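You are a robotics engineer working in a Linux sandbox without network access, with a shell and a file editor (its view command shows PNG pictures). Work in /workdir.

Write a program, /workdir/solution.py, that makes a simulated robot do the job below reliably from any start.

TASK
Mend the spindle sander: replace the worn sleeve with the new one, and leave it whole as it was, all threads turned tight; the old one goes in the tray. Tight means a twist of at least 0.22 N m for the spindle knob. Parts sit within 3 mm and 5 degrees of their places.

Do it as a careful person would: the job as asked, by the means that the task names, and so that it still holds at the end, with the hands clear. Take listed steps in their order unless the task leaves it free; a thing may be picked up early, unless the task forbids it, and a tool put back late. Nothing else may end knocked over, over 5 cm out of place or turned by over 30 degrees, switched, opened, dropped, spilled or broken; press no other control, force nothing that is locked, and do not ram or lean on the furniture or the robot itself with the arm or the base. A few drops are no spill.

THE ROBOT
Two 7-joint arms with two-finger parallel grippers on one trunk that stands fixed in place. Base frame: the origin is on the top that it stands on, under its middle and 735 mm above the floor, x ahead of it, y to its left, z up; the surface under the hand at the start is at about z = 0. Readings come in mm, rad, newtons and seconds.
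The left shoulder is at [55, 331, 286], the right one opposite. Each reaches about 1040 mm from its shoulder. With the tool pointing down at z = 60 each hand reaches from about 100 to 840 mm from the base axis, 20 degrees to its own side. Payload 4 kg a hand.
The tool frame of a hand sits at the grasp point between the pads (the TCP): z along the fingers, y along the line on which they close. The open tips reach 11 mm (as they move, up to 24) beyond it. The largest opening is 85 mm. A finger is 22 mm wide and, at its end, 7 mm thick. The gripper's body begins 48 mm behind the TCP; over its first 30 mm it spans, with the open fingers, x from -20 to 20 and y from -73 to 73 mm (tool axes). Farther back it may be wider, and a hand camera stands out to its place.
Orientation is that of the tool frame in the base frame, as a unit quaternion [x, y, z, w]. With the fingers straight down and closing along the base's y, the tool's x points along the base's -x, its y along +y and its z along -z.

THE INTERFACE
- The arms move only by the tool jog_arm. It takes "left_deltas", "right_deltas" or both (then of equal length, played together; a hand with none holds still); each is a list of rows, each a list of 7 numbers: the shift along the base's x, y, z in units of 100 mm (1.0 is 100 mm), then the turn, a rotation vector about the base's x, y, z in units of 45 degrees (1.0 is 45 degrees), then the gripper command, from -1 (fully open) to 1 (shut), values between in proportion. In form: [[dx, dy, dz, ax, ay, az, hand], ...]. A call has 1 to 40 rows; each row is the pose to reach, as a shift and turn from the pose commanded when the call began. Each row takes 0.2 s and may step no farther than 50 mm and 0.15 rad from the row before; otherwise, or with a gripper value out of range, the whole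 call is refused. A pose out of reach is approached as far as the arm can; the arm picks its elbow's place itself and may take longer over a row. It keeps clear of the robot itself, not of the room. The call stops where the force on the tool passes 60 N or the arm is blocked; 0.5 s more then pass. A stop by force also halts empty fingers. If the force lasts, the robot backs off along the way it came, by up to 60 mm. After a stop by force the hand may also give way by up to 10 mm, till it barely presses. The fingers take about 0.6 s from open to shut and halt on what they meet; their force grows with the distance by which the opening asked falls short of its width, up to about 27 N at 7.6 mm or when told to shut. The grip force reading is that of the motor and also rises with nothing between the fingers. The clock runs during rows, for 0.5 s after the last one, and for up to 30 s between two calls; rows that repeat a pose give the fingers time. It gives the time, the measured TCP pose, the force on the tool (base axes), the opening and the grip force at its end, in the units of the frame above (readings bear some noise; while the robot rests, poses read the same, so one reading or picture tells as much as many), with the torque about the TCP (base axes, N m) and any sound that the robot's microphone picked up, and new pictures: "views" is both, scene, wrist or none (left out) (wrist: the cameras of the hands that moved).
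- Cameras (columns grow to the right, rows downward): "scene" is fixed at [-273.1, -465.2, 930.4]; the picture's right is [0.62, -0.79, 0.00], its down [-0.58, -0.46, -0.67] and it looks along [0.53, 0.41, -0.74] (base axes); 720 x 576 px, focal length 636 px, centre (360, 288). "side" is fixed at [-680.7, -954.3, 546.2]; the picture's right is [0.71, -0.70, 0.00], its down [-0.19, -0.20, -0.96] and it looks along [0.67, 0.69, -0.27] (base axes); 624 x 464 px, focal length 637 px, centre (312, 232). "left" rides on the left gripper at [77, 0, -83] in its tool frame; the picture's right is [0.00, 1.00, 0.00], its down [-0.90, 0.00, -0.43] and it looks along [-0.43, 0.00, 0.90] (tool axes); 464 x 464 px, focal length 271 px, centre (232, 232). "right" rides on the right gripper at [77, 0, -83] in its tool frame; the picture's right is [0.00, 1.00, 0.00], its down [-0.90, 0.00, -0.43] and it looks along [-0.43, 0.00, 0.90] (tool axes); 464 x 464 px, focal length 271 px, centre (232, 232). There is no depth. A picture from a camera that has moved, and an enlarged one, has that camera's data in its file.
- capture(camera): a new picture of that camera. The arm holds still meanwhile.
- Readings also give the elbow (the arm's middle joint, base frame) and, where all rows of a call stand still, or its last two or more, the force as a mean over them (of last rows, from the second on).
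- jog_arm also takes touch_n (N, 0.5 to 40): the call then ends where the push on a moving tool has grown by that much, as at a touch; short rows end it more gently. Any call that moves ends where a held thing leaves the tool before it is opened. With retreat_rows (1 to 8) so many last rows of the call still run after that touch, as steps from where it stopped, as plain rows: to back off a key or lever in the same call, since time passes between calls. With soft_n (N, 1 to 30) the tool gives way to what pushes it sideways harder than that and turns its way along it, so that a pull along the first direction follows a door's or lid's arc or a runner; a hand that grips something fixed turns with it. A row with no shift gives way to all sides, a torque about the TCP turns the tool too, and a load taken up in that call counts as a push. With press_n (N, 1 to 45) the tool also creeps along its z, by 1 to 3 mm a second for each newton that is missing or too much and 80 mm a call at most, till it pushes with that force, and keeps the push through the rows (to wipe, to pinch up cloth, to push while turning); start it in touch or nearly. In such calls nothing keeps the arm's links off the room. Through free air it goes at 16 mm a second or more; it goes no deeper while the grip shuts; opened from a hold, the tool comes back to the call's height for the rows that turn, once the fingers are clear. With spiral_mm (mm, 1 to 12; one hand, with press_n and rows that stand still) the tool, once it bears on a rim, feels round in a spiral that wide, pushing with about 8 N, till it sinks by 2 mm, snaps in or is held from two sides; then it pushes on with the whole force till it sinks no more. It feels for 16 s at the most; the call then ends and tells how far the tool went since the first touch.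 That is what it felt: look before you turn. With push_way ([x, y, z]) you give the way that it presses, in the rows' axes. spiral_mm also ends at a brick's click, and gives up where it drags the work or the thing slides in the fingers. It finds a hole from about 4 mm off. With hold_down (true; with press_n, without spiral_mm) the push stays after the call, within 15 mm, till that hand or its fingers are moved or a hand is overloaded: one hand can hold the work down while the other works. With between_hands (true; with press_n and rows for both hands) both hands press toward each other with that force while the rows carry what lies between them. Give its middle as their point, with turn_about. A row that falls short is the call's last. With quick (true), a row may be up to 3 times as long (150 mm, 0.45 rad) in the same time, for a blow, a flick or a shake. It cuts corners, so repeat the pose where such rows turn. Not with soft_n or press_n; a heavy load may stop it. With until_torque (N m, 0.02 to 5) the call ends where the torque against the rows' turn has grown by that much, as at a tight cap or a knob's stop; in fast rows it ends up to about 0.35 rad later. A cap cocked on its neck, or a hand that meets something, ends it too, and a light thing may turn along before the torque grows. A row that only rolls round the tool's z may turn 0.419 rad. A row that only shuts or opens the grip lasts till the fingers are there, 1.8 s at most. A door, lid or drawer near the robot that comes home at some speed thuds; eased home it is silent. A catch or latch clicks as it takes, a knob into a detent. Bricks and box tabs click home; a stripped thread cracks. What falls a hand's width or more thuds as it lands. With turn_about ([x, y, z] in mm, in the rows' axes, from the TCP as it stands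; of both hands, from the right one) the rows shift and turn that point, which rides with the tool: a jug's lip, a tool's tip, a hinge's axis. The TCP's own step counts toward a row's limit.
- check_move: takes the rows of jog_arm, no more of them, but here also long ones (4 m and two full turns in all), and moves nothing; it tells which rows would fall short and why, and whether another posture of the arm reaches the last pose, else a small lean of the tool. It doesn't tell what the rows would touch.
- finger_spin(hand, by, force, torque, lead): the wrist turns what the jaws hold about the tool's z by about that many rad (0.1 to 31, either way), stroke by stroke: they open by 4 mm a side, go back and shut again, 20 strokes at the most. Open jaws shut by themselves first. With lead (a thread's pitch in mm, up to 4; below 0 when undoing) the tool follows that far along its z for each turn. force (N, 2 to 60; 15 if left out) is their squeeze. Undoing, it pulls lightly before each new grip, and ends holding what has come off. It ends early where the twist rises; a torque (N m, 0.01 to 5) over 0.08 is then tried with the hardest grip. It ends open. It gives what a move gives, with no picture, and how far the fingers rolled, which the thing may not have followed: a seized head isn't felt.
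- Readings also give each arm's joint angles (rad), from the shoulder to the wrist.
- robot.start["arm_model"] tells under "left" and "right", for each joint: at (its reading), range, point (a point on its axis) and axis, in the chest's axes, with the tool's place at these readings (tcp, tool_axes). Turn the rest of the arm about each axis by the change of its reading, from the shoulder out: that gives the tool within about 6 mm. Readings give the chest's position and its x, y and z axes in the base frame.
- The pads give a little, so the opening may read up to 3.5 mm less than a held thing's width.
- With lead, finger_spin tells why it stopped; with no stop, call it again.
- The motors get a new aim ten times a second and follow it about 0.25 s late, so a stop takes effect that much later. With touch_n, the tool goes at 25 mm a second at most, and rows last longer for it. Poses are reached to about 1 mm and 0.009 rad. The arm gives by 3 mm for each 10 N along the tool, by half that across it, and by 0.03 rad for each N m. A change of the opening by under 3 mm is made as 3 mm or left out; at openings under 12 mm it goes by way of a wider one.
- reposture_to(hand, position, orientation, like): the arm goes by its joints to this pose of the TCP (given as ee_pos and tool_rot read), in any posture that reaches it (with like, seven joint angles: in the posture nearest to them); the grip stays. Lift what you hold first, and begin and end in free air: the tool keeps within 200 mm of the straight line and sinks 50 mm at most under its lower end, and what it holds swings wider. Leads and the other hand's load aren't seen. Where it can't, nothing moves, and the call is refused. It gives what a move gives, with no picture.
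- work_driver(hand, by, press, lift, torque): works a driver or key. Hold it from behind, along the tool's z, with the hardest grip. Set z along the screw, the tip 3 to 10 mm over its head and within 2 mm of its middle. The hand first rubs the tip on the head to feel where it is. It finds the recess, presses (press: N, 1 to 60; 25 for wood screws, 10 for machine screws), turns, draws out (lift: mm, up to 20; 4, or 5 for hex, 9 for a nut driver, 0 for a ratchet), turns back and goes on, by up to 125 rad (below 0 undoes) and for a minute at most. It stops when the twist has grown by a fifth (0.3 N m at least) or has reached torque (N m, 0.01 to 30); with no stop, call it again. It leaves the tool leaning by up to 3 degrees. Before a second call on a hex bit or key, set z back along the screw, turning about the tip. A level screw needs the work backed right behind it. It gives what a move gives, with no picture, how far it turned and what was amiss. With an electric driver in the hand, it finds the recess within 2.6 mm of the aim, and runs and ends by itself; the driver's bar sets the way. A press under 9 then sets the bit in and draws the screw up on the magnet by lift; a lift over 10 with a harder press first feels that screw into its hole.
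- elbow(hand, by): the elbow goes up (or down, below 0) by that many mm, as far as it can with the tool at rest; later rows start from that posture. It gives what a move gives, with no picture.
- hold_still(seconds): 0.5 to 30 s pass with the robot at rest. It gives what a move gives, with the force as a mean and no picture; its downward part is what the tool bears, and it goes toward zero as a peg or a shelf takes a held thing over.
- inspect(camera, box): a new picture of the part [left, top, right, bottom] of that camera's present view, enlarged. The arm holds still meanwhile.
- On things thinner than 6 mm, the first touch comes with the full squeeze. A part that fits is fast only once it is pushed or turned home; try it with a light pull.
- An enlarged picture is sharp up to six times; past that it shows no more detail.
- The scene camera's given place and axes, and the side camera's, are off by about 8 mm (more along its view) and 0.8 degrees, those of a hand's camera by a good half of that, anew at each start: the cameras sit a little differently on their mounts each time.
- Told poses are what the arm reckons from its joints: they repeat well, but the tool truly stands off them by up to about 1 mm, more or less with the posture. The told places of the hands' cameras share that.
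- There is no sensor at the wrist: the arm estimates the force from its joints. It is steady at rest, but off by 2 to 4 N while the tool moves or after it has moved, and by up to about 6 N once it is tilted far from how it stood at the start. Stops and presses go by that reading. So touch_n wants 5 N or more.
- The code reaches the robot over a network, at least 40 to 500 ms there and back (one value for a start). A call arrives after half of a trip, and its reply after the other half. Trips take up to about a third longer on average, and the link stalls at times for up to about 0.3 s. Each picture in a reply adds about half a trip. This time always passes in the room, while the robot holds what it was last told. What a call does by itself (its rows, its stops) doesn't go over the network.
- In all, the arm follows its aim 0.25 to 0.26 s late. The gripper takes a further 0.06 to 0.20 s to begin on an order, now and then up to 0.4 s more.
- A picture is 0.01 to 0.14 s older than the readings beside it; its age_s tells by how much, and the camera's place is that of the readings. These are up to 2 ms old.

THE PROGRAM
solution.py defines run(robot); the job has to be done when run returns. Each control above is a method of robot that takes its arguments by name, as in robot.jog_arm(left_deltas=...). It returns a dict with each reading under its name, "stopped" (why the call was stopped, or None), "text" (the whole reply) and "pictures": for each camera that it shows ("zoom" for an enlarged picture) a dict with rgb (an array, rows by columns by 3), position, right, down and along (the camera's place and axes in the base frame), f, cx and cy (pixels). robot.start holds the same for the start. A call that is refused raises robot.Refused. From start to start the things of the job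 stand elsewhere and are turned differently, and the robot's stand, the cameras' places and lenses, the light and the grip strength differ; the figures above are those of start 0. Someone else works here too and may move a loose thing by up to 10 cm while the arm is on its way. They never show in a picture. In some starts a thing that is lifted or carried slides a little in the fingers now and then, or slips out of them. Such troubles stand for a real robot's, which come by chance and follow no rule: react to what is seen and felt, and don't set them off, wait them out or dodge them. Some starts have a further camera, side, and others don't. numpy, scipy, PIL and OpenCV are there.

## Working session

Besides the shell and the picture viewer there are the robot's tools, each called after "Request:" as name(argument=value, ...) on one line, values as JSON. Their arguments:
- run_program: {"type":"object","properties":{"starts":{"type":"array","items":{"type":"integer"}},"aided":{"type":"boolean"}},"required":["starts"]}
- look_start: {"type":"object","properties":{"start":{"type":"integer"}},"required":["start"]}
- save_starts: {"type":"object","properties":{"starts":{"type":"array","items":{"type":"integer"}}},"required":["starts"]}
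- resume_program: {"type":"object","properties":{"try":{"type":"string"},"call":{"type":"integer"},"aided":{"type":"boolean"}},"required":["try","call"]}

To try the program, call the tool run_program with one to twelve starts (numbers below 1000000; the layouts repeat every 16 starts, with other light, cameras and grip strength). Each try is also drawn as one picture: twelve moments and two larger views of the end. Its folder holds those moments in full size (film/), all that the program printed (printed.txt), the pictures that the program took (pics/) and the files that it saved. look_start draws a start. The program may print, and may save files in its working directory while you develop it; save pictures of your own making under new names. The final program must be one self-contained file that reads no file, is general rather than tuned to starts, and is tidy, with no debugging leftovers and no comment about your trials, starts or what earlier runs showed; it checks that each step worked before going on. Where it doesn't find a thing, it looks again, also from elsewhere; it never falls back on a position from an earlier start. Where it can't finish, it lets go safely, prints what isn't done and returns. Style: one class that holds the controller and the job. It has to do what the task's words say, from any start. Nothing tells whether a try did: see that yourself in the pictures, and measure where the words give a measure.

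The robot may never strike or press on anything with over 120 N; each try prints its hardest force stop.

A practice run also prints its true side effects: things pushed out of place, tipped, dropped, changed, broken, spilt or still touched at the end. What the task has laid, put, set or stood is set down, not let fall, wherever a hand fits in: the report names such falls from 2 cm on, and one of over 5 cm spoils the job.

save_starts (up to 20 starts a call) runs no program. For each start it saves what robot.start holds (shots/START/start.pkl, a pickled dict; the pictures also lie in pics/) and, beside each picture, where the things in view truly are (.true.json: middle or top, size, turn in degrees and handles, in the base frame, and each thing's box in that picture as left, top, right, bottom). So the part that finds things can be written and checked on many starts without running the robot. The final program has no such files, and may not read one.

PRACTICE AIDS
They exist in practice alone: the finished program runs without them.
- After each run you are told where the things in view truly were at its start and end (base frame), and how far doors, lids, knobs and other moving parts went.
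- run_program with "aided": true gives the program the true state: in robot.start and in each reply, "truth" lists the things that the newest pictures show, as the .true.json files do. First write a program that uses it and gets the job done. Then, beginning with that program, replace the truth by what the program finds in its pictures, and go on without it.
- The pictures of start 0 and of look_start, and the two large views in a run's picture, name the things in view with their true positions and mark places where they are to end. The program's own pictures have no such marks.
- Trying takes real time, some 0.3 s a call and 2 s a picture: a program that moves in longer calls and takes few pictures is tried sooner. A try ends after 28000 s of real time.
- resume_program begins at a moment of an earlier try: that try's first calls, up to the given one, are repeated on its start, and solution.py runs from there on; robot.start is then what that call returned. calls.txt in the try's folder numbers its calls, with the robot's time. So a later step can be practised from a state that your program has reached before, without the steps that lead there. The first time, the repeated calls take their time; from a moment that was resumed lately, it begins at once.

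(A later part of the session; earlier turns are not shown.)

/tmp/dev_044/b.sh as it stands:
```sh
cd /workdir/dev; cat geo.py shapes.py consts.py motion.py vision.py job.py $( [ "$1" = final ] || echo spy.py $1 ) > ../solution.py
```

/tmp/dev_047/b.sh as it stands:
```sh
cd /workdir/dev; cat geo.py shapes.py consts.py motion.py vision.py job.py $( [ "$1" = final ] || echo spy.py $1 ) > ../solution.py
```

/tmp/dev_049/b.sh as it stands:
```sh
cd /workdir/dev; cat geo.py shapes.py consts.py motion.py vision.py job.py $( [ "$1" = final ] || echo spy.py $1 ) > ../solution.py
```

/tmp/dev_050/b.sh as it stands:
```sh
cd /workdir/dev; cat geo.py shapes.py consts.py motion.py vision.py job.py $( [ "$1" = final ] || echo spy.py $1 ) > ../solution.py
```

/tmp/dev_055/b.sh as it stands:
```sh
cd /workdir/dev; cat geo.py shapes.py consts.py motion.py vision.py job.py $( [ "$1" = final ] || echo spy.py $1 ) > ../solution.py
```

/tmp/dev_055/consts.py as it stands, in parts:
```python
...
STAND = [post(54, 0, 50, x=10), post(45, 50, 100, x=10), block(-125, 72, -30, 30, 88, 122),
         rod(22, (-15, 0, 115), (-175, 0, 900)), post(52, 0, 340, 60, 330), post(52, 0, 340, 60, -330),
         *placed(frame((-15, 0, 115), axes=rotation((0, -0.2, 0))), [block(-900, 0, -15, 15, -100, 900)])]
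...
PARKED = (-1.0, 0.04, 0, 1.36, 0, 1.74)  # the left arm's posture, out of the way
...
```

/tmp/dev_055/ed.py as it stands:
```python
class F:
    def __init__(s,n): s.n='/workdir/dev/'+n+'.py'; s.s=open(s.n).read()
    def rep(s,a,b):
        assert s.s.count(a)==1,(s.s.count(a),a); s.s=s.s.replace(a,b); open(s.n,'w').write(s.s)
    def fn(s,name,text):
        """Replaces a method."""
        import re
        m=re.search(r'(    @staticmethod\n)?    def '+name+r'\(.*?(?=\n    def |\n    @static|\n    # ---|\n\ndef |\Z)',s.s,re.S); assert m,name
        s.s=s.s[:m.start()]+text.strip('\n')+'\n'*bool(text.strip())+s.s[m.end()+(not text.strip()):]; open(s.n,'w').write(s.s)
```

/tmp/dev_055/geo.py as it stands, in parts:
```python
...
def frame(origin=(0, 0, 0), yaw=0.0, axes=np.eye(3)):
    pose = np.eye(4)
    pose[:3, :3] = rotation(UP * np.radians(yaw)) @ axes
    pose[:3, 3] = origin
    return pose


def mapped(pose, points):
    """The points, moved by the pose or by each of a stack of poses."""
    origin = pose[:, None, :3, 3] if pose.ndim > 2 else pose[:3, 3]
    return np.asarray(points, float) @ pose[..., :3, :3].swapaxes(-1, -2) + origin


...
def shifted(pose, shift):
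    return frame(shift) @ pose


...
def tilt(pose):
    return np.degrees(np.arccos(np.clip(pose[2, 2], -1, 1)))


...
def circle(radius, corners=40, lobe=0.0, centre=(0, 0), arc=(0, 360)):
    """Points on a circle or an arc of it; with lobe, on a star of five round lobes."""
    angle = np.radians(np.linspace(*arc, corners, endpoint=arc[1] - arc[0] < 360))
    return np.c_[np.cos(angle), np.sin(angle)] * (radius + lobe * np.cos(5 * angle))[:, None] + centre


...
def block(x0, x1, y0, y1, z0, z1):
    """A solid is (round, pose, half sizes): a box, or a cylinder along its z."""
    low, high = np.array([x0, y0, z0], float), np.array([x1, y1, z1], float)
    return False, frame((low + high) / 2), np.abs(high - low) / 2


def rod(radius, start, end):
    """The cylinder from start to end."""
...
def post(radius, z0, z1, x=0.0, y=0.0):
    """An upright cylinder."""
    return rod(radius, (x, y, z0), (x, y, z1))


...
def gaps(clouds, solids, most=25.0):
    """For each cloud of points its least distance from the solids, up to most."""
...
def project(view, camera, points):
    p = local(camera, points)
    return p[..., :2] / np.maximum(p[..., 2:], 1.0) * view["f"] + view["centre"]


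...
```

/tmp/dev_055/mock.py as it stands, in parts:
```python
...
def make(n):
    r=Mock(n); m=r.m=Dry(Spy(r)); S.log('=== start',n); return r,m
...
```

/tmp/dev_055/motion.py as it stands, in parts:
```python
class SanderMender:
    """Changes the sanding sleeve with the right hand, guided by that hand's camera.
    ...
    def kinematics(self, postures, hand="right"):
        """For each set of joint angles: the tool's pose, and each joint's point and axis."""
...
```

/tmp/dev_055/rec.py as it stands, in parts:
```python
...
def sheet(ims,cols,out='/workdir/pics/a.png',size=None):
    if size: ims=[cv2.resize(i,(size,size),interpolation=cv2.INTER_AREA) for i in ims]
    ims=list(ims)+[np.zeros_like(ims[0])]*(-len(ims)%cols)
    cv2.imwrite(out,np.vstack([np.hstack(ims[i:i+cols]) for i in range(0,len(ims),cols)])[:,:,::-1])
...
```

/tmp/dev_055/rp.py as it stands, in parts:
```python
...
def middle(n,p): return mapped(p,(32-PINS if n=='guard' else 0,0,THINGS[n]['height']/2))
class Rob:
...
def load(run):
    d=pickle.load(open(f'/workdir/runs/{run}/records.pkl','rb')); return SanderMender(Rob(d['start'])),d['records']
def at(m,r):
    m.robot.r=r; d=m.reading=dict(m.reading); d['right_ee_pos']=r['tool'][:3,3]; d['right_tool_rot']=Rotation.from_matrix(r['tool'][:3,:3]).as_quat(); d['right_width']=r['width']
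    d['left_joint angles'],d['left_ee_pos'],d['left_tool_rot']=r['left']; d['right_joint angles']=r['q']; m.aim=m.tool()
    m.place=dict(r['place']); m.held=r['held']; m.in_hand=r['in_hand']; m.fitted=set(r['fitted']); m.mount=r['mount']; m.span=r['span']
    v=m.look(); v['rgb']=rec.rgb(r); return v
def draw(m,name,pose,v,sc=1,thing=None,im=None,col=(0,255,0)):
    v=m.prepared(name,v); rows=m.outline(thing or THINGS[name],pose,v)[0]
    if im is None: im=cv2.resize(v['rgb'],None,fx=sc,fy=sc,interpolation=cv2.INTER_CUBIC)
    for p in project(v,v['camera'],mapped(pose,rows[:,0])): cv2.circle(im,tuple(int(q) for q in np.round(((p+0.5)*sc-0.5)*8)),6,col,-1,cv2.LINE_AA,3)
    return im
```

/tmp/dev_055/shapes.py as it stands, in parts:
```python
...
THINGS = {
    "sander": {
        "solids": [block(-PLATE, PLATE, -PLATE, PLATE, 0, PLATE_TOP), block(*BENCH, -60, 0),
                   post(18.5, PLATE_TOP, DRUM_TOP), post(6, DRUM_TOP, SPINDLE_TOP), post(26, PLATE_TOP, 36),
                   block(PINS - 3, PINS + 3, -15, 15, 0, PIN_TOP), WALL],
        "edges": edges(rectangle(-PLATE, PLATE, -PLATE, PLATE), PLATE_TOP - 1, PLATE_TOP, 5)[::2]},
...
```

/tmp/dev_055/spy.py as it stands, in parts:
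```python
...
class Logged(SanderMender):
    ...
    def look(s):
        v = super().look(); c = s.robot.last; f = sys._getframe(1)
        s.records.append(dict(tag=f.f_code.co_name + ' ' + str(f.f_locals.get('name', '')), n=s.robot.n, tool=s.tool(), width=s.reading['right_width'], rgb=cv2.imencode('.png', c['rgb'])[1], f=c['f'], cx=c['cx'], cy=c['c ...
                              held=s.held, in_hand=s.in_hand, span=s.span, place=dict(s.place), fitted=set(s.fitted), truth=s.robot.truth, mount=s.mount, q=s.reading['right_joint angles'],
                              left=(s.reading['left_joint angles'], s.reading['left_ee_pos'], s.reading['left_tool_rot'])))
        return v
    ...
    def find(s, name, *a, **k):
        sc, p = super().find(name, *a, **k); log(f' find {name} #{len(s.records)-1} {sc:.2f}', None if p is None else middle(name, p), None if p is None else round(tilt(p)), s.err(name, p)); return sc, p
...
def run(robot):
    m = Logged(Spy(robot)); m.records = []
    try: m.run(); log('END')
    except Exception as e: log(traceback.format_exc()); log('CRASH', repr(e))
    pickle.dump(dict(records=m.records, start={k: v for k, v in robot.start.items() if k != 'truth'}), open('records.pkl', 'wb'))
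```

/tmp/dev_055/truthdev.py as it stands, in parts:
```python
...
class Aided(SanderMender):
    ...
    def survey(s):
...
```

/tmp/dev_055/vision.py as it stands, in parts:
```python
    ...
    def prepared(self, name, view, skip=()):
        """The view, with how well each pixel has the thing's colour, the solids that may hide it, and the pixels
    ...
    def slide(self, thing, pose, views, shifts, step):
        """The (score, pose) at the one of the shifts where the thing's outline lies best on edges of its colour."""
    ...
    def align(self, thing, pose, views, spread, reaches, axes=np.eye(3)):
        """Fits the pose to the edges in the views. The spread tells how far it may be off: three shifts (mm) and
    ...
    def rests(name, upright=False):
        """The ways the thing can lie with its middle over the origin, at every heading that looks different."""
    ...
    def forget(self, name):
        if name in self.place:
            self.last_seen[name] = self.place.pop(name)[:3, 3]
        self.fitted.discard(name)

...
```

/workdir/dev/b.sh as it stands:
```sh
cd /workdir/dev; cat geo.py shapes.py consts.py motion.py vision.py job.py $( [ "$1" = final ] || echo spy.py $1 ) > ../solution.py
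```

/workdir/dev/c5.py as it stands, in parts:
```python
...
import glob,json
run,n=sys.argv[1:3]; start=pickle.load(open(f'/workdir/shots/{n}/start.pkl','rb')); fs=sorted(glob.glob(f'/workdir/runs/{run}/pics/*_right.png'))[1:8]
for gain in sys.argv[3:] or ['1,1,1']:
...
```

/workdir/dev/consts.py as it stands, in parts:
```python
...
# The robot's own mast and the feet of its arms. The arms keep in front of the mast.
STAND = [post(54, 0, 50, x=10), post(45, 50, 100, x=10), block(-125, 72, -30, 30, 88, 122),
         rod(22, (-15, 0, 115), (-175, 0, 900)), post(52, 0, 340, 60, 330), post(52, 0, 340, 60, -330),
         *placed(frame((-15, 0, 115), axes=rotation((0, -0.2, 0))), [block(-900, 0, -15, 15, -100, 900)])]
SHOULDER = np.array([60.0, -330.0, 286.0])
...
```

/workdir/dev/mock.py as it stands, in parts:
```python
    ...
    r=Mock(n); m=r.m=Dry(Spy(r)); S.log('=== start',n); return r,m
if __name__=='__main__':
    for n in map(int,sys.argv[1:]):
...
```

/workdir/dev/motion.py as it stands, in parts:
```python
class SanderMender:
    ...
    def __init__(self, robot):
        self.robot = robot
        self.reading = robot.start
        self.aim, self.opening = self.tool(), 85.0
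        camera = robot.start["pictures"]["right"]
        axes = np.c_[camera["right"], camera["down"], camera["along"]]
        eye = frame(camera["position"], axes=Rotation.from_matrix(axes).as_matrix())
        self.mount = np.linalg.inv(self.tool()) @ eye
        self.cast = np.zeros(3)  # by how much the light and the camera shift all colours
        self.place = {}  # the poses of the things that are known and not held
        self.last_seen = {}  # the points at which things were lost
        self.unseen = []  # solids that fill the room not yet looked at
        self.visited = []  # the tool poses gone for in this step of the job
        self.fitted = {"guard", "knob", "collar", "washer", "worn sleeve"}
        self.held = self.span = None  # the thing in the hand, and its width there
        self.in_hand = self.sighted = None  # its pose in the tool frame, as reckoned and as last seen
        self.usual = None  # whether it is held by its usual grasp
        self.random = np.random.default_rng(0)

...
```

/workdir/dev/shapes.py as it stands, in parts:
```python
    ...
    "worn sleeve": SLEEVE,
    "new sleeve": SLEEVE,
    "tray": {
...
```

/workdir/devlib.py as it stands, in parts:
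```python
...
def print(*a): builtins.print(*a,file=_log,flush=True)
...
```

View /tmp/s35.png

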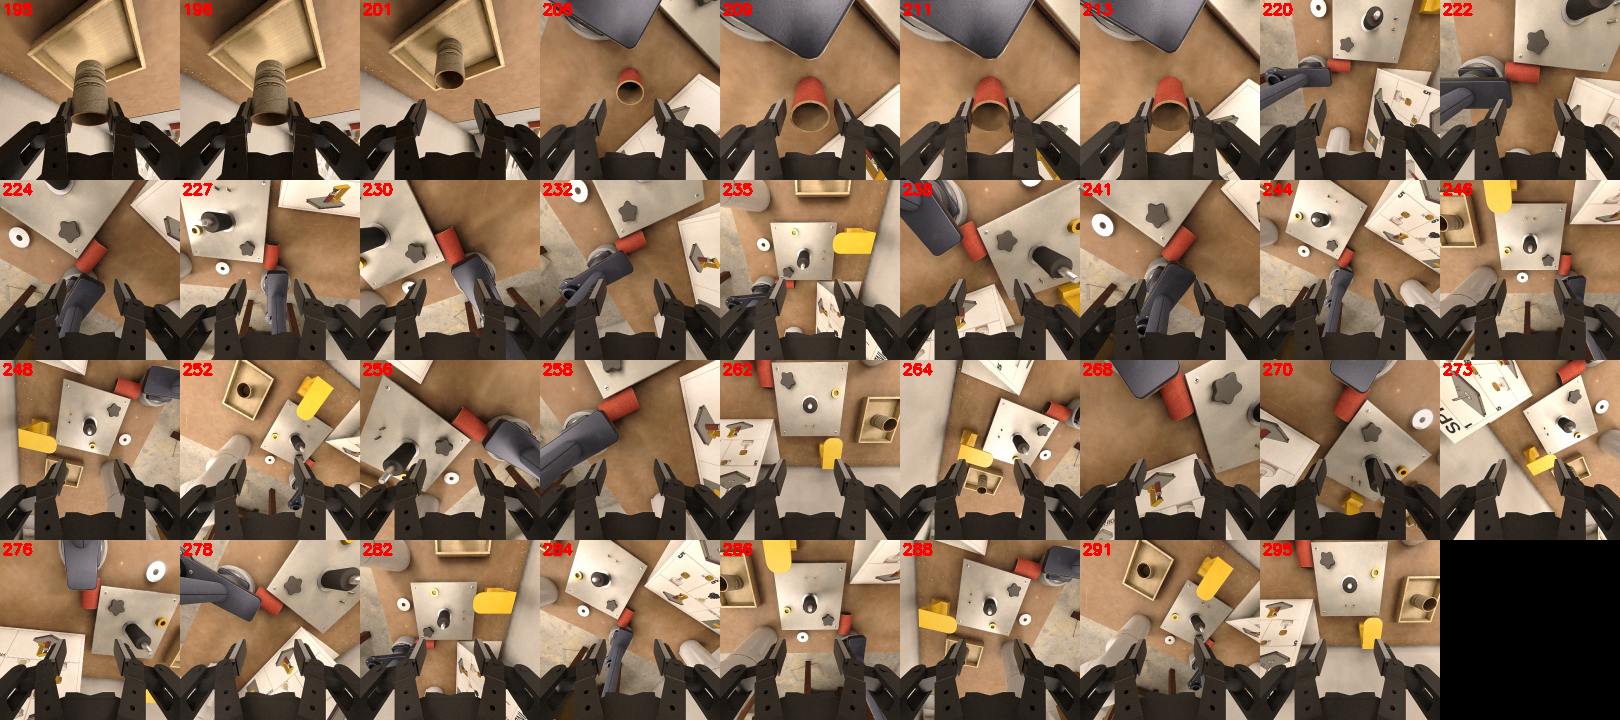

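```bash
cd /workdir; cat > /tmp/extra.py <<'E'
"""Sheet of the pictures round the places where a try's call sequence has extra looks."""
import sys,glob,cv2,numpy as np,os,json
rows=[]
for d in sys.argv[2:]:
    calls=[l.split()[3] for l in open(d+'/calls.txt')]; fs=sorted(glob.glob(d+'/pics/*_right.png'))[1:]
    idx=[i for i,c in enumerate(calls) if c=='capture']
    # a search look: reached by reposture and followed by reposture, after the survey
    hit=[k for k,i in enumerate(idx) if k>7 and i+1<len(calls) and calls[i-1]=='reposture_to' and calls[i+1]=='reposture_to']
    keep=sorted({k+j for k in hit for j in(-3,-2,-1,0,1) if k+j<len(fs)}); print(d,len(idx),hit)
    ims=[]
    for k in keep:
        im=cv2.resize(cv2.imread(fs[k]),(160,160),interpolation=cv2.INTER_AREA); cv2.putText(im,d.split('start')[1]+':'+str(k),(2,14),0,0.5,(0,0,255),2); ims.append(im)
    while len(ims)%10: ims.append(np.zeros((160,160,3),np.uint8))
    rows+=[np.hstack(ims[i:i+10]) for i in range(0,len(ims),10)]
cv2.imwrite(sys.argv[1],np.vstack(rows))
E
python3 /tmp/extra.py /tmp/x.png runs/057_start{1005,2023,4001,4011,4016,4034,4039}
cd dev; export OMP_NUM_THREADS=1 OPENBLAS_NUM_THREADS=1; cat > c6.py <<'E'
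"""Replays looks of a final-build run: builds m from the survey pictures; view(k) gives later ones."""
from rp import *
import glob,json,os
def setup(run,n):
    start=pickle.load(open(f'/workdir/shots/{n}/start.pkl','rb')); fs=sorted(glob.glob(f'/workdir/runs/{run}/pics/*_right.png'))[1:]
    m=SanderMender(Rob(start)); mount0=m.mount.copy(); q=list(fs[:7])
    def capture(camera):
        f=q.pop(0); j=json.load(open(f[:-3]+'json')); T=frame(j['position'],axes=Rotation.from_matrix(np.c_[j['right'],j['down'],j['along']]).as_matrix())@np.linalg.inv(mount0)
        d=m.reading=dict(m.reading); d['right_ee_pos']=T[:3,3]; d['right_tool_rot']=Rotation.from_matrix(T[:3,:3]).as_quat(); m.aim=T
        return dict(pictures=dict(right=dict(rgb=cv2.imread(f)[:,:,::-1],f=j['f'],cx=j['cx'],cy=j['cy'])))
    m.robot.capture=capture; m.nudge=m.park_left=lambda *a:None; m.view_from=lambda o:[m.look()] if q else []; m.locate=lambda n:None
    d=m.reading=dict(m.reading); a=np.r_[PARKED,2.6]; P=m.kinematics([a],'left')[0][0]; d['left_joint angles']=a; d['left_ee_pos']=P[:3,3]; d['left_tool_rot']=Rotation.from_matrix(P[:3,:3]).as_quat()
    m.survey()
    def view(k,width=60):
        f=f'/workdir/runs/{run}/pics/{k:03d}_right.png'; q[:]=[f]; m.reading['right_width']=width; v=m.look(); v['rgb']=np.ascontiguousarray(cv2.imread(f)[:,:,::-1]); return v
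    return m,view,q
if __name__=='__main__':
    m,view,q=setup('057_start35',35); print(m.cast); 
    for k in list(m.fitted)+['new sleeve']: m.forget(k)
    vs=[view(k) for k in (222,224)]; name='new sleeve'
    true=shifted(frame(yaw=-6)@m.rests(name)[1],(89,15,0)); print(middle(name,true),true[:3,2])
    pv=[m.prepared(name,v) for v in vs]
    pose,_,share=m.align(THINGS[name],true,pv,(9,9,0,0,0,9),(6,4,3,2)); pts=mapped(pose,THINGS[name]['edges'][:,0])
    print('near truth',middle(name,pose),share,m.slide(THINGS[name],pose,pv,np.zeros((1,3)),0)[0],[round(gaps(pts[None],[s])[0]) for s in STAND])
    s,p=m.find(name,vs); print('find',s,middle(name,p),tilt(p))
    rec.sheet([draw(m,name,pose,v,1.5) for v in vs],2,'/tmp/y.png')
E
python3 c6.py
```

```text
runs/057_start1005 74 [55, 56]
runs/057_start2023 72 [47, 48]
runs/057_start4001 76 [30, 31]
runs/057_start4011 71 [52, 53]
runs/057_start4016 73 [54, 55]
runs/057_start4034 68 []
runs/057_start4039 80 [23, 24, 36, 37]
[ 0.08 -0.02  0.24]
[89.  15.  21.2] [ 0.99 -0.1   0.  ]
near truth [89.41 15.77 21.2 ] 0.6187122736418511 0.8039125180711933 [-14, 8, 25, 25, 25, 25, 25]
find 0.3394250449085296 [97.08 22.69 37.1 ] 0.0
```

View /tmp/x.png

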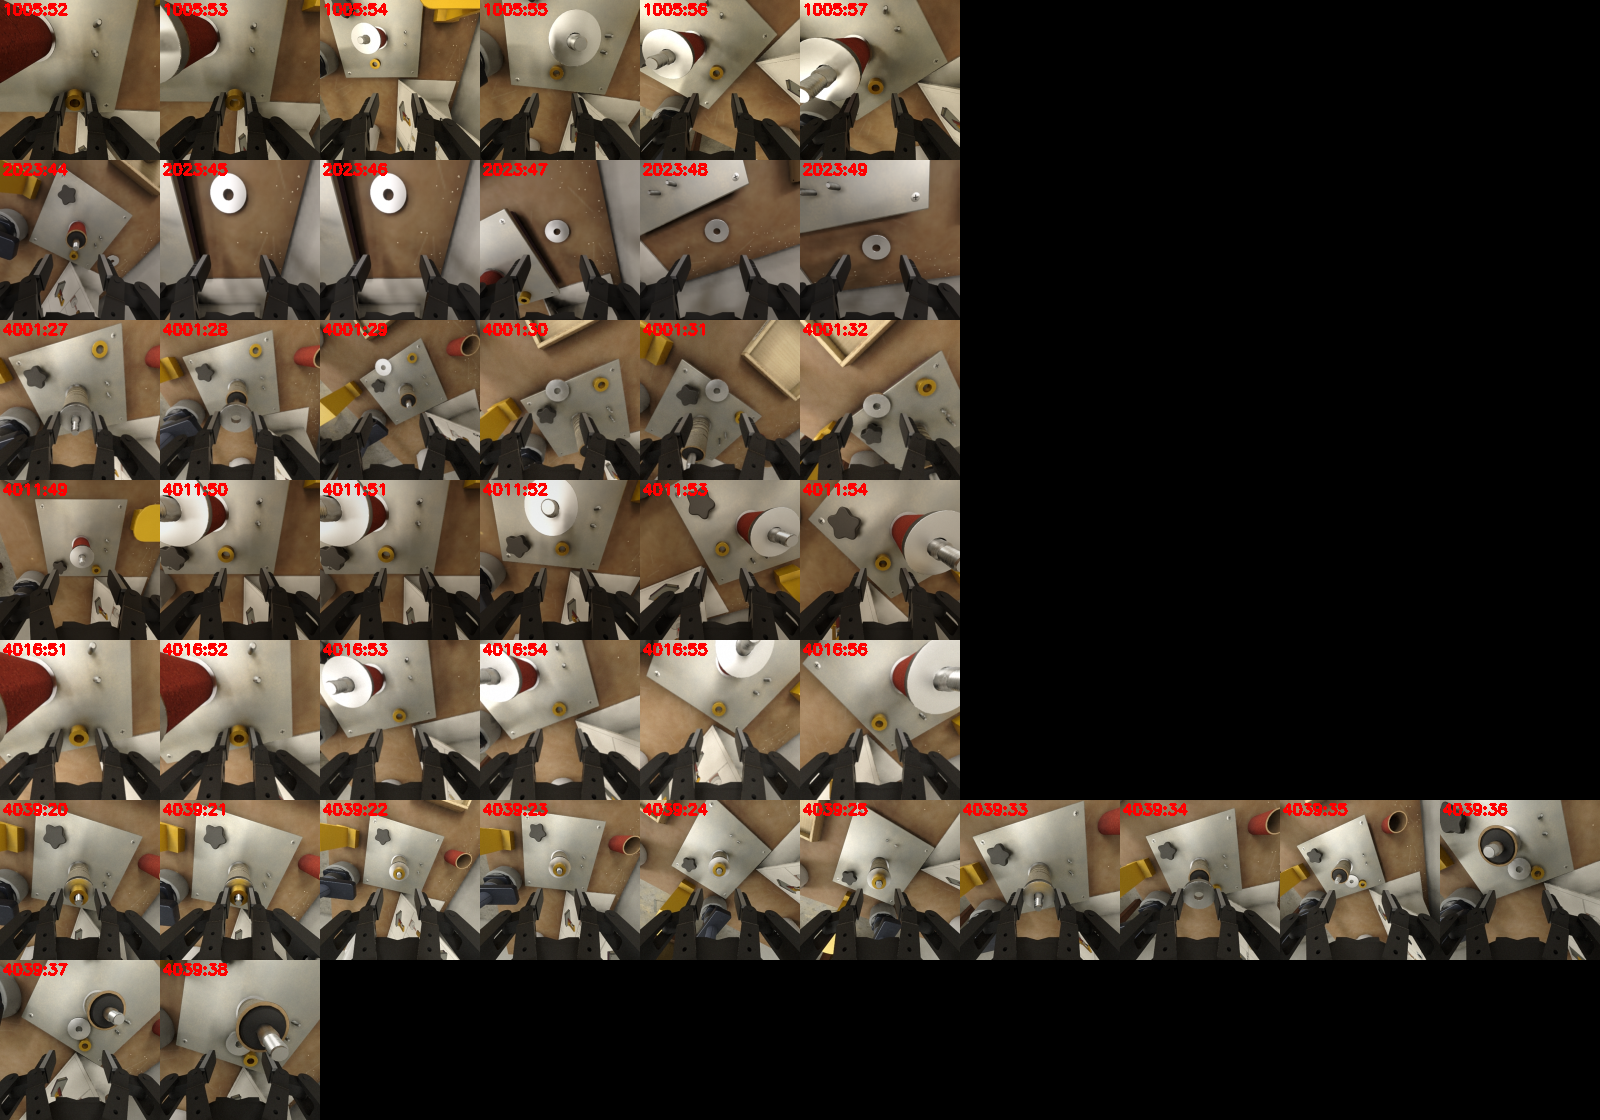

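View /tmp/y.png

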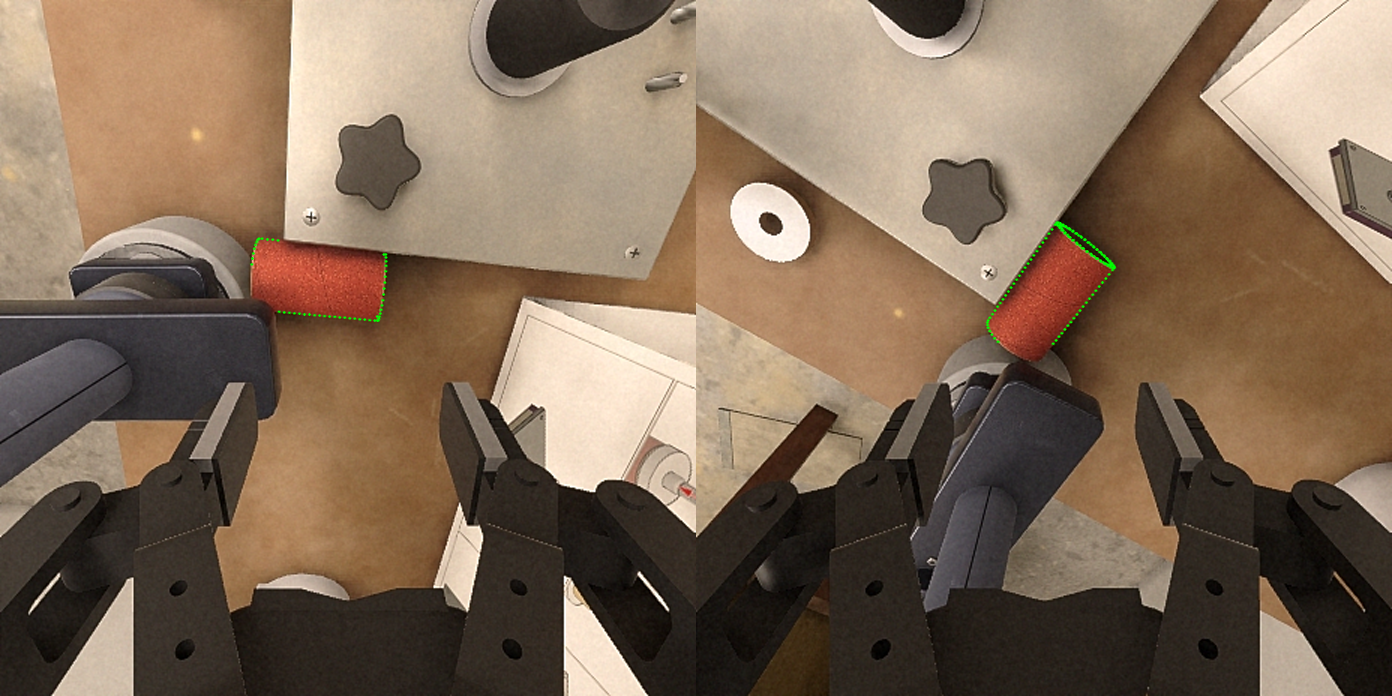

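```bash
cd /workdir/dev; export OMP_NUM_THREADS=1 OPENBLAS_NUM_THREADS=1; cat > c7.py <<'E'
from c6 import *
m,view,q=setup('057_start35',35); ims=[]
for k in (222,238,256,268,278,232):
    v=view(k); cam=v['tool']@m.mount; sc=2; im=cv2.resize(v['rgb'],None,fx=sc,fy=sc,interpolation=cv2.INTER_CUBIC)
    for (r,x,z,col) in eval(sys.argv[1]):
        for p in project(v,cam,np.c_[circle(r,90,centre=(x,0)),np.full(90,z)]): cv2.circle(im,tuple(int(q) for q in np.round(((p+0.5)*sc-0.5)*8)),8,col,-1,cv2.LINE_AA,3)
    c=(project(v,cam,np.array([[20,0,30.]]))[0]*sc).astype(int).clip(200,728); ims.append(im[c[1]-200:c[1]+200,c[0]-200:c[0]+200])
rec.sheet(ims,3,'/tmp/y.png')
E
python3 c7.py "[(54,10,0,(0,255,0)),(47,0,0,(0,255,255)),(47,0,25,(255,0,255))]"
```

```text
(no output)
```

View /tmp/y.png

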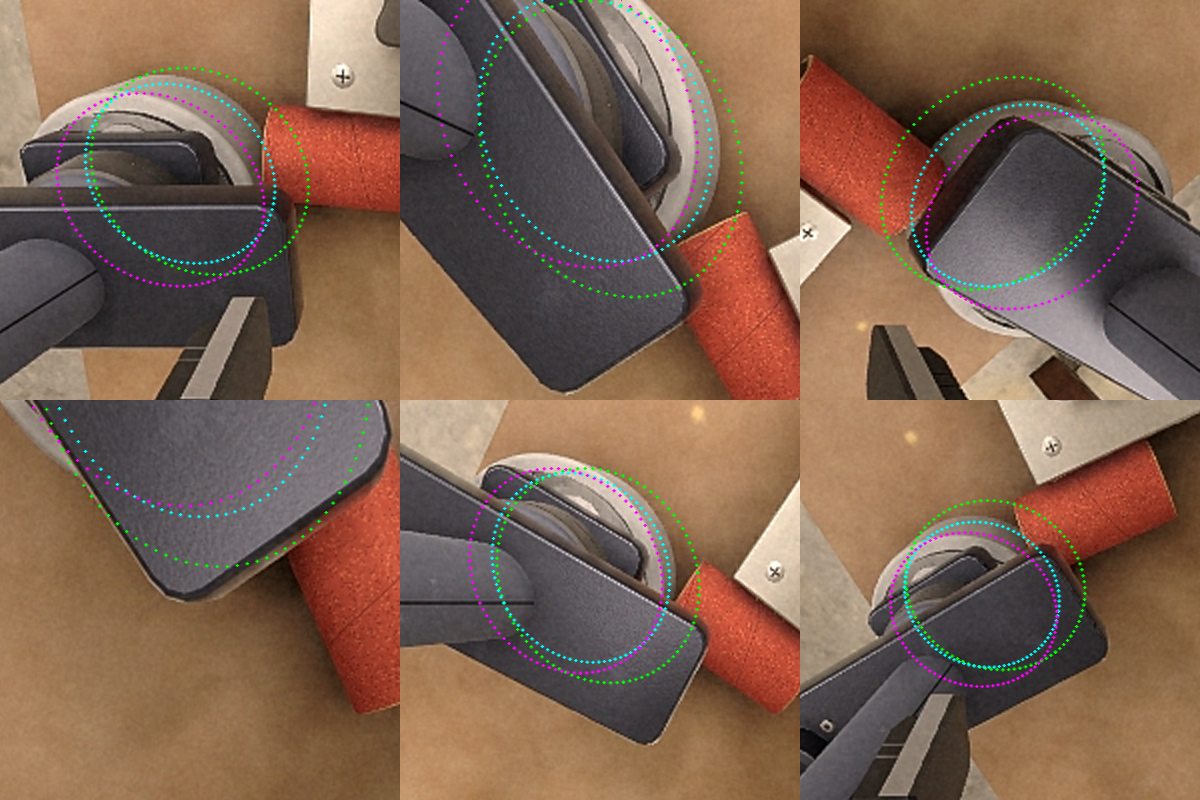

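```bash
cd /workdir/dev; export OMP_NUM_THREADS=1 OPENBLAS_NUM_THREADS=1; sed -i 's/for k in (222,238,256,268,278,232)/for k in (222,238,278,232,258,246)/' c7.py; python3 c7.py "[(52,0,0,(0,255,0)),(52,0,36,(255,0,255))]"; cat mock.py | sed -n 30,90p
```

```text
        h='left' if 'left_deltas' in kw else 'right'; rows=np.array(kw[h+'_deltas']); assert len(rows)<=40
        a=s.cmd[h]; path=[frame(a[:3,3]+r[:3]*100,axes=rotation(r[3:6]*np.pi/4)@a[:3,:3]) for r in rows]; stop=None; m=s.m
        for p,q in zip([a]+path,path):
            v=turn_between(p,q); roll=np.linalg.norm(np.cross(v,q[:3,2]))<0.005
            assert np.linalg.norm((q-p)[:3,3])<50 and np.linalg.norm(v)<(0.419 if roll else 0.15),(v,rows)
        if 'touch_n' in kw and m.held:
            f=sys._getframe()
            while f and (f.f_code.co_name!='lower_onto' or 'goal' not in f.f_locals): f=f.f_back
            z=f.f_locals['goal'][2,3] if f else 60
            for i,p in enumerate(path):
                if p[2,3]<=z: path=path[:i]+[shifted(p,UP*(z-p[2,3]))]; stop='touch'; break
        if 'until_torque' in kw and m.place['knob'][2,3]<135: path=path[:len(path)//2]; stop='torque'
        q=np.array([s.r[h+'_joint angles']],float); p=a; text=''; lo,hi=np.transpose(s.start['arm_model'][h]['range'])
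        for g in path:
            q2,slack=s.k.solve(g[None],q,h,np.ones(7))
            if slack[0]==-1 or (q2<lo).any() or (q2>hi).any() or np.abs(q2-q).max()>1: text='out of reach'; s.short=getattr(s,'short',0)+1; break
            q,p=q2,g
        s.t+=0.2*len(path)+0.8; r=s.update(h,p,q[0],stop,text)
        f=sys._getframe(); names=[]
        while f: names.append(f.f_code.co_name); f=f.f_back
        pos=p[:3,3].copy()
        if 'on_thread' in names and rows[0,2]>0 and (m.place['knob'][2,3]<142.5 or m.held): pos[2]-=5
        r[h+'_ee_pos']=np.round(pos,1).tolist()
        w=(1-rows[-1,6])*42.5
        r[h+"_width"]=round(w if not m.span else m.span if w<1 or abs(w-(m.span or 0)+4)<0.01 else w,1)
        return r
class Dry(Logged):
    def look(s): return dict(tool=s.tool())
    def confirm(s,n,*a): s.real[n]=s.place[n]; return 0
    def gauge(s): pass
    def forget(s,n):
        f=sys._getframe(1)
        if f.f_code.co_name=='push_out':
            d=(s.aim-f.f_locals['start'])[:3,3]*(1,1,0); d*=max(1-7/np.linalg.norm(d),0); s.real[n]=shifted(s.real[n],d); S.log('PUSHED',n,d); s.npush=getattr(s,'npush',0)+1
            if os.environ.get('V'): print('  pushed',(d@s.place['sander'][:3,:3]).round(),'lean',round(180-tilt(s.aim)))
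        super().forget(n)
    def locate(s,n):
        if n not in s.place: s.place[n]=s.real[n]
        return s.place[n]
    def survey(s):
        T=s.robot.r.T; s.real={}; s.unseen=[block(-1000,1000,-1000,1000,0,265),block(s.tool('left')[0,3]+58,1000,-1000,1000,0,2000)]; s.park_left(); s.nudge(frame(FIRST_LOOKS[0],0,DOWN))
        s.g0=round(s.arm_gaps(s.kinematics([s.angles()])[1],s.obstacles()[7:])[0])
        k=T.get('knob') or T.get('washer') or T['worn sleeve']
        s.place_sander(frame((*k['centre'][:2],0),k['yaw']+90)); s.place['leaflet']=truth_pose('leaflet',T['leaflet'])
        s.unseen=[block(-1000,1000,-1000,1000,0,265)]+placed(s.place['sander']@frame((-45,0,0)),THINGS['sander']['solids'][-1:]); s.park_left(); s.nv=len(list(s.lookouts(RING))); s.unseen=[]
        for n in('tray','new sleeve'): s.place[n]=truth_pose(n,T[n])
def make(n):
    r=Mock(n); m=r.m=Dry(Spy(r)); S.log('=== start',n); return r,m
if __name__=='__main__':
    for n in map(int,sys.argv[1:]):
        t0=time.time(); r,m=make(n); parks={}; lg=m.let_go
        def let_go(t,lg=lg):
            if m.held not in m.fitted: parks[m.held[:2]]=np.r_[local(m.place['sander'],t[:3,3])[:2],heading(t)].round().astype(int).tolist()[:2+(m.held=='guard')]
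            return lg(t)
        m.let_go=let_go
        try: m.run(); res='ok'
        except Exception as e: res=repr(e)[:80]; S.log(traceback.format_exc())
        el=local(m.place['sander'],np.array(r.qs)) if 'sander' in m.place else np.zeros((1,3))
        print(n,res,getattr(m,'nv',0),round(r.t),'s cpu',round(time.time()-t0),'elb u',el[:,0].min().round(),el[:,0].max().round(),'g0',m.g0,'short',getattr(r,'short',0),'top',round(getattr(r,'top',0)),'L',np.round(r.r['left_elbow']).astype(int),str(parks).replace("'",""),flush=True)
```

View /tmp/y.png

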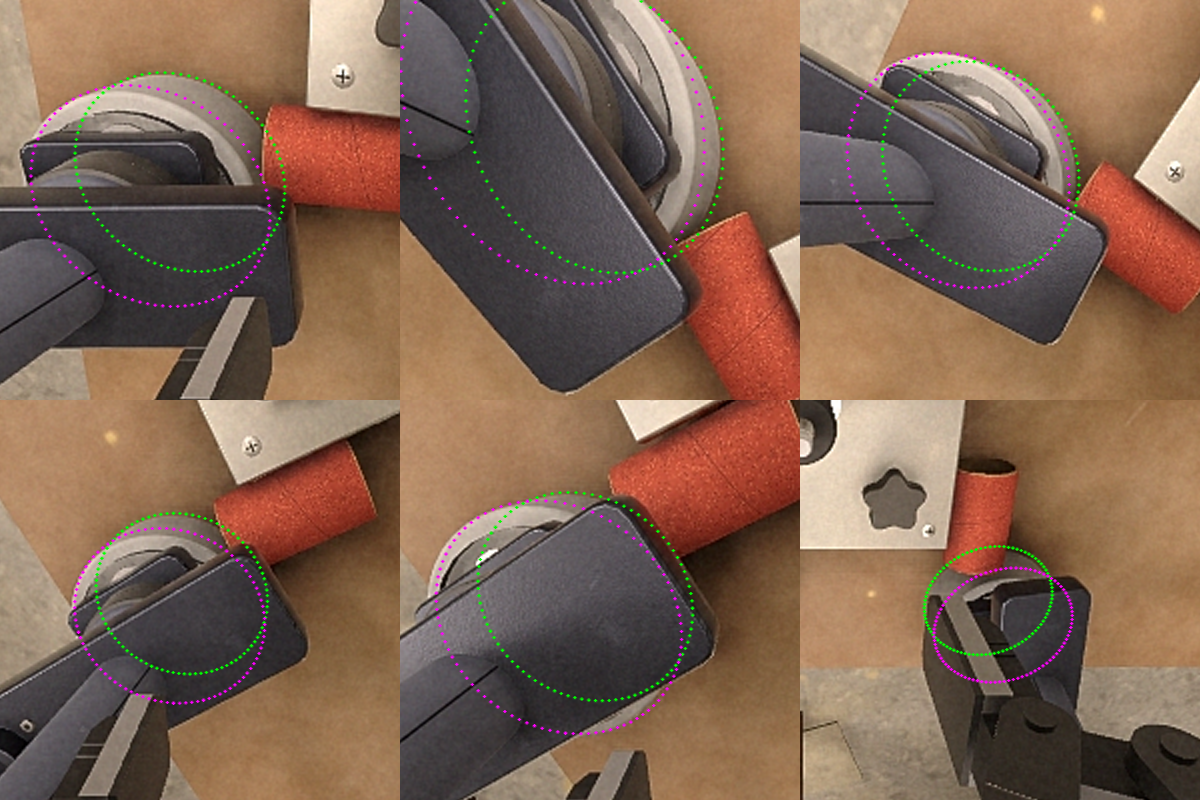

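```bash
cd /workdir/dev; export OMP_NUM_THREADS=1 OPENBLAS_NUM_THREADS=1; python3 - <<'E'
from ed import *
def rep(a,b):
    hit=[n for n in('geo','shapes','consts','motion','vision','job') if a in F(n).s]; assert len(hit)==1,(hit,a); F(hit[0]).rep(a,b)
rep("""STAND = [post(54, 0, 50, x=10), post(45, 50, 100, x=10), block(-125, 72, -30, 30, 88, 122),
         rod(22, (-15, 0, 115), (-175, 0, 900)), post(52, 0, 340, 60, 330), post(52, 0, 340, 60, -330),
""","""STAND = [post(52, 0, 88), block(-125, 72, -30, 30, 88, 122), rod(22, (-15, 0, 115), (-175, 0, 900)),
         post(52, 0, 340, 60, 330), post(52, 0, 340, 60, -330),
""")
E
sed -i 's/s.obstacles()\[7:\]/s.obstacles()[len(STAND):]/' mock.py; sh b.sh; cat > m11.py <<'E'
"""A sleeve lying in the corner between mast and plate."""
from mock import *
import copy
def snap(m,r): return copy.deepcopy((m.place,m.fitted,m.aim,m.opening,m.span,m.reading,r.r,r.cmd,m.real))
for n,x,y,yaw in eval(sys.argv[1]):
    r,m=make(n); tk=m.take; st=[]
    def take(nm):
        if nm=='new sleeve': st.append(snap(m,r)); raise KeyboardInterrupt
        tk(nm)
    m.take=take
    try: m.run()
    except KeyboardInterrupt: pass
    del m.take; name='new sleeve'; m.place.pop(name); m.real[name]=shifted(frame(yaw=yaw)@m.rests(name)[1],(x,y,0))
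    pickle.dump((n,name,snap(m,r)),open(f'/tmp/mock/c{n}.pkl','wb'))
E
(python3 c6.py &) ; python3 m11.py "[(3,89,15,-6)]"; V=1 timeout 300 python3 m6.py c3
```

```text
[ 0.08 -0.02  0.24]
[89.  15.  21.2] [ 0.99 -0.1   0.  ]
near truth [89.39 15.73 21.2 ] 0.685820203892493 0.8419293782274335 [-2, 25, 25, 25, 25, 25]
find 0.7592461807849828 [89.41 15.76 21.2 ] 90.0
== c3 new sleeve [-119. -129.   21.] tilt 90 head 1 z [1. 0. 0.] {'sa': [0.0, 0.0], 'le': [148.0, -338.0], 'tr': [54.0, 235.0], 'gu': [165.0, 60.0], 'kn': [-60.0, -60.0], 'co': [-30.0, 75.0], 'wa': [-150.0, 30.0], 'wo': [54.0, 235.0]}
  pushed [ 13. -32.   0.] lean 36
  grip 41 [-5. -0. 60.] z [ 0.9 -0.  -0.5] lean 27
  put [ -12. -162.    0.] tilt 0 head -137 z [0. 0. 1.] lean 48
  grip 41 [-0. -0. 69.] z [-0.  0. -1.] lean 0
  ok 25
```

Request:
run_program(starts=[35], aided=true)

```text
start 35: the program ran to its end; ended at 671 s after 317 calls; force stops 0; side effects: none; picture: runs/058_start35/film.png
truly, at the start (base frame, mm): new sleeve middle [103.0, -82.0, 37.0], turned -6.0 degrees; drum washer middle [186.0, 132.0, 116.0], turned -97.0 degrees; brass collar middle [186.0, 132.0, 127.0], turned -97.0 degrees; spindle guard middle [218.0, 129.0, 101.0], turned -97.0 degrees; spindle knob middle [186.0, 132.0, 147.0], turned -97.0 degrees; worn sleeve middle [186.0, 132.0, 73.0], turned -97.0 degrees; worn tray top [268.0, 359.0, 6.0], turned -97.0 degrees; tray middle [268.0, 359.0, 18.0], turned -97.0 degrees
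truly, at the end (base frame, mm): new sleeve middle [187.0, 132.0, 73.0], turned -42.0 degrees; drum washer middle [187.0, 132.0, 116.0], turned -127.0 degrees; brass collar middle [186.0, 133.0, 127.0], turned -82.0 degrees; spindle guard middle [218.0, 129.0, 101.0], turned -97.0 degrees; spindle knob middle [186.0, 132.0, 147.0], turned 136.0 degrees; worn sleeve middle [268.0, 361.0, 43.0], turned -96.0 degrees; worn tray top [268.0, 359.0, 6.0], turned -97.0 degrees; tray middle [268.0, 359.0, 18.0], turned -97.0 degrees; leaflet middle [292.0, -222.0, 133.0], turned -97.0 degrees
```

```bash
cd /workdir; d=$(ls -d runs/*_start35 | tail -1); echo $d; sed -n '/^TAKE new sleeve/,/^TAKE washer/p' $d/log.txt | cut -c1-230 | head -110
```

```text
runs/058_start35
TAKE new sleeve
  170 rep0 t=355 p=[211.8 169.7 175.3] y=-114 l=14 F=[ 0  1 -1] w=59.9 el=[ 153 -158  658] q7=-0.2 dq=0.41 dt=4.8 cpu=2.9 off=0.00
  171 rep0 t=357 p=[144.1 -48.  190.6] y=-112 l=0 F=[1 1 1] w=59.9 el=[ 100 -287  702] q7=-0.2 dq=0.41 dt=1.9 cpu=0.0 off=0.01
  172 rep0 t=359 p=[102.  -82.  124.4] y=-75 l=0 F=[-1  0  1] w=59.9 el=[ 112 -254  697] q7=0.2 dq=0.41 dt=2.0 cpu=0.0 off=0.03
 confirm new sleeve #38 0.77 off=0.7 err=[-0.2  0.4  0.1] tilt 0/0
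  174 jog2 t=361 p=[103.2 -81.1 123.6] y=-75 l=0 F=[-1  0  0] w=59.9 el=[ 113 -254  696] q7=0.2 
  175 jog11 t=363 p=[102.4 -82.2  69.2] y=-75 l=0 F=[1 0 2] w=59.9 el=[ 130 -184  674] q7=0.1 
 confirm new sleeve #39 0.71 off=0.2 err=[-0.1  0.3  0.1] tilt 0/0
  177 jog2 t=365 p=[102.4 -82.1  69.5] y=-75 l=0 F=[1 0 2] w=41.2 el=[ 129 -184  674] q7=0.1 
 gauge new sleeve #40 0.72 err=[0.3 0.1 0.1] tilt 0/0
  179 jog3 t=366 p=[102.5 -82.   94.4] y=-75 l=0 F=[0 1 0] w=41.2 el=[ 126 -217  686] q7=0.2 
FIT new sleeve
 gauge new sleeve #41 0.70 err=[0.4 0.2 0. ] tilt 0/0
  181 rep0 t=369 p=[116.1 -76.4 157.4] y=-84 l=2 F=[0 0 0] w=41.2 el=[  96 -281  702] q7=0.1 dq=0.27 dt=2.4 cpu=0.5 off=0.02
  182 rep0 t=370 p=[102.4 -82.2 228.4] y=-92 l=0 F=[-1  0  0] w=41.2 el=[  59 -342  706] q7=0.1 dq=0.28 dt=1.5 cpu=0.0 off=0.02
  183 rep0 t=372 p=[140.6  31.  242.4] y=-102 l=3 F=[-1 -1  1] w=41.2 el=[ 109 -247  695] q7=0.0 dq=0.33 dt=1.7 cpu=0.0 off=0.07
  184 rep0 t=374 p=[186.5 131.9 227.6] y=-111 l=1 F=[ 0  0 -1] w=41.2 el=[ 119 -147  660] q7=-0.1 dq=0.32 dt=1.6 cpu=0.0 off=0.02
 gauge new sleeve #42 0.69 err=[0.5 0.1 0.2] tilt 0/0
  186 jog2 t=375 p=[185.8 132.3 228.1] y=-111 l=0 F=[1 0 1] w=41.2 el=[ 119 -147  660] q7=-0.1 
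  187 jog35 t=383 p=[186.8 132.5 105.6] y=-111 l=0 F=[ 0 -1  2] w=41.2 el=[137 -94 626] q7=-0.1  stopped in row 34 (right hand): TOUCH
 short new sleeve 0.1
  188 jog2 t=384 p=[186.9 132.5 105.5] y=-111 l=0 F=[0 0 2] w=60.5 el=[137 -94 626] q7=-0.1 
  189 jog8 t=386 p=[186.9 132.  194.2] y=-111 l=0 F=[ 1 -1  0] w=60.5 el=[ 126 -136  653] q7=-0.1 
 confirm new sleeve #43 0.71 off=0.4 err=[-0.6  0.5  0.1] tilt 0/0
TAKE washer
```

```bash
cd /workdir; sh dev/b.sh final; cp solution.py /tmp/final_059.py; rm -rf /tmp/dev_059; cp -r dev /tmp/dev_059; diff /tmp/final_050.py solution.py; awk 'length>120' solution.py | wc -l
```

```text
318c318,320
< # A colour is a range of log(red / green), log(blue / green) and log(green).
---
> # A colour is a range of log(red / green), log(blue / green) and log(green), in the light in which the sander's
> # plate has PLATE_COLOUR.
> PLATE_COLOUR = (0.02, -0.12, -0.43)
349,350c351,352
< STAND = [post(54, 0, 50, x=10), post(45, 50, 100, x=10), block(-125, 72, -30, 30, 88, 122),
<          rod(22, (-15, 0, 115), (-175, 0, 900)), post(52, 0, 340, 60, 330), post(52, 0, 340, 60, -330),
---
> STAND = [post(52, 0, 88), block(-125, 72, -30, 30, 88, 122), rod(22, (-15, 0, 115), (-175, 0, 900)),
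>          post(52, 0, 340, 60, 330), post(52, 0, 340, 60, -330),
393a396
>         self.cast = np.zeros(3)  # by how much the light and the camera shift all colours
667c670
<         low, high = np.array(COLOURS[name], np.float32)
---
>         low, high = np.float32(COLOURS[name] + self.cast)
839a843
>         self.measure_cast(views)
850a855
>         self.measure_cast(views)
862a868,876
> 
>     def measure_cast(self, views):
>         """Takes the colour cast from the sander's plate, which serves as a grey card."""
>         span = np.arange(10 - PLATE, PLATE - 9, 10)
>         points, colours = mapped(self.place["sander"], lattice(span, span, [PLATE_TOP])), []
>         for view in views:
>             pixels = project(view, view["tool"] @ self.mount, points)
>             colours.append(sample(view["colour"], pixels)[in_picture(view, pixels)])
>         self.cast = np.median(np.vstack(colours), 0) - PLATE_COLOUR
0
```

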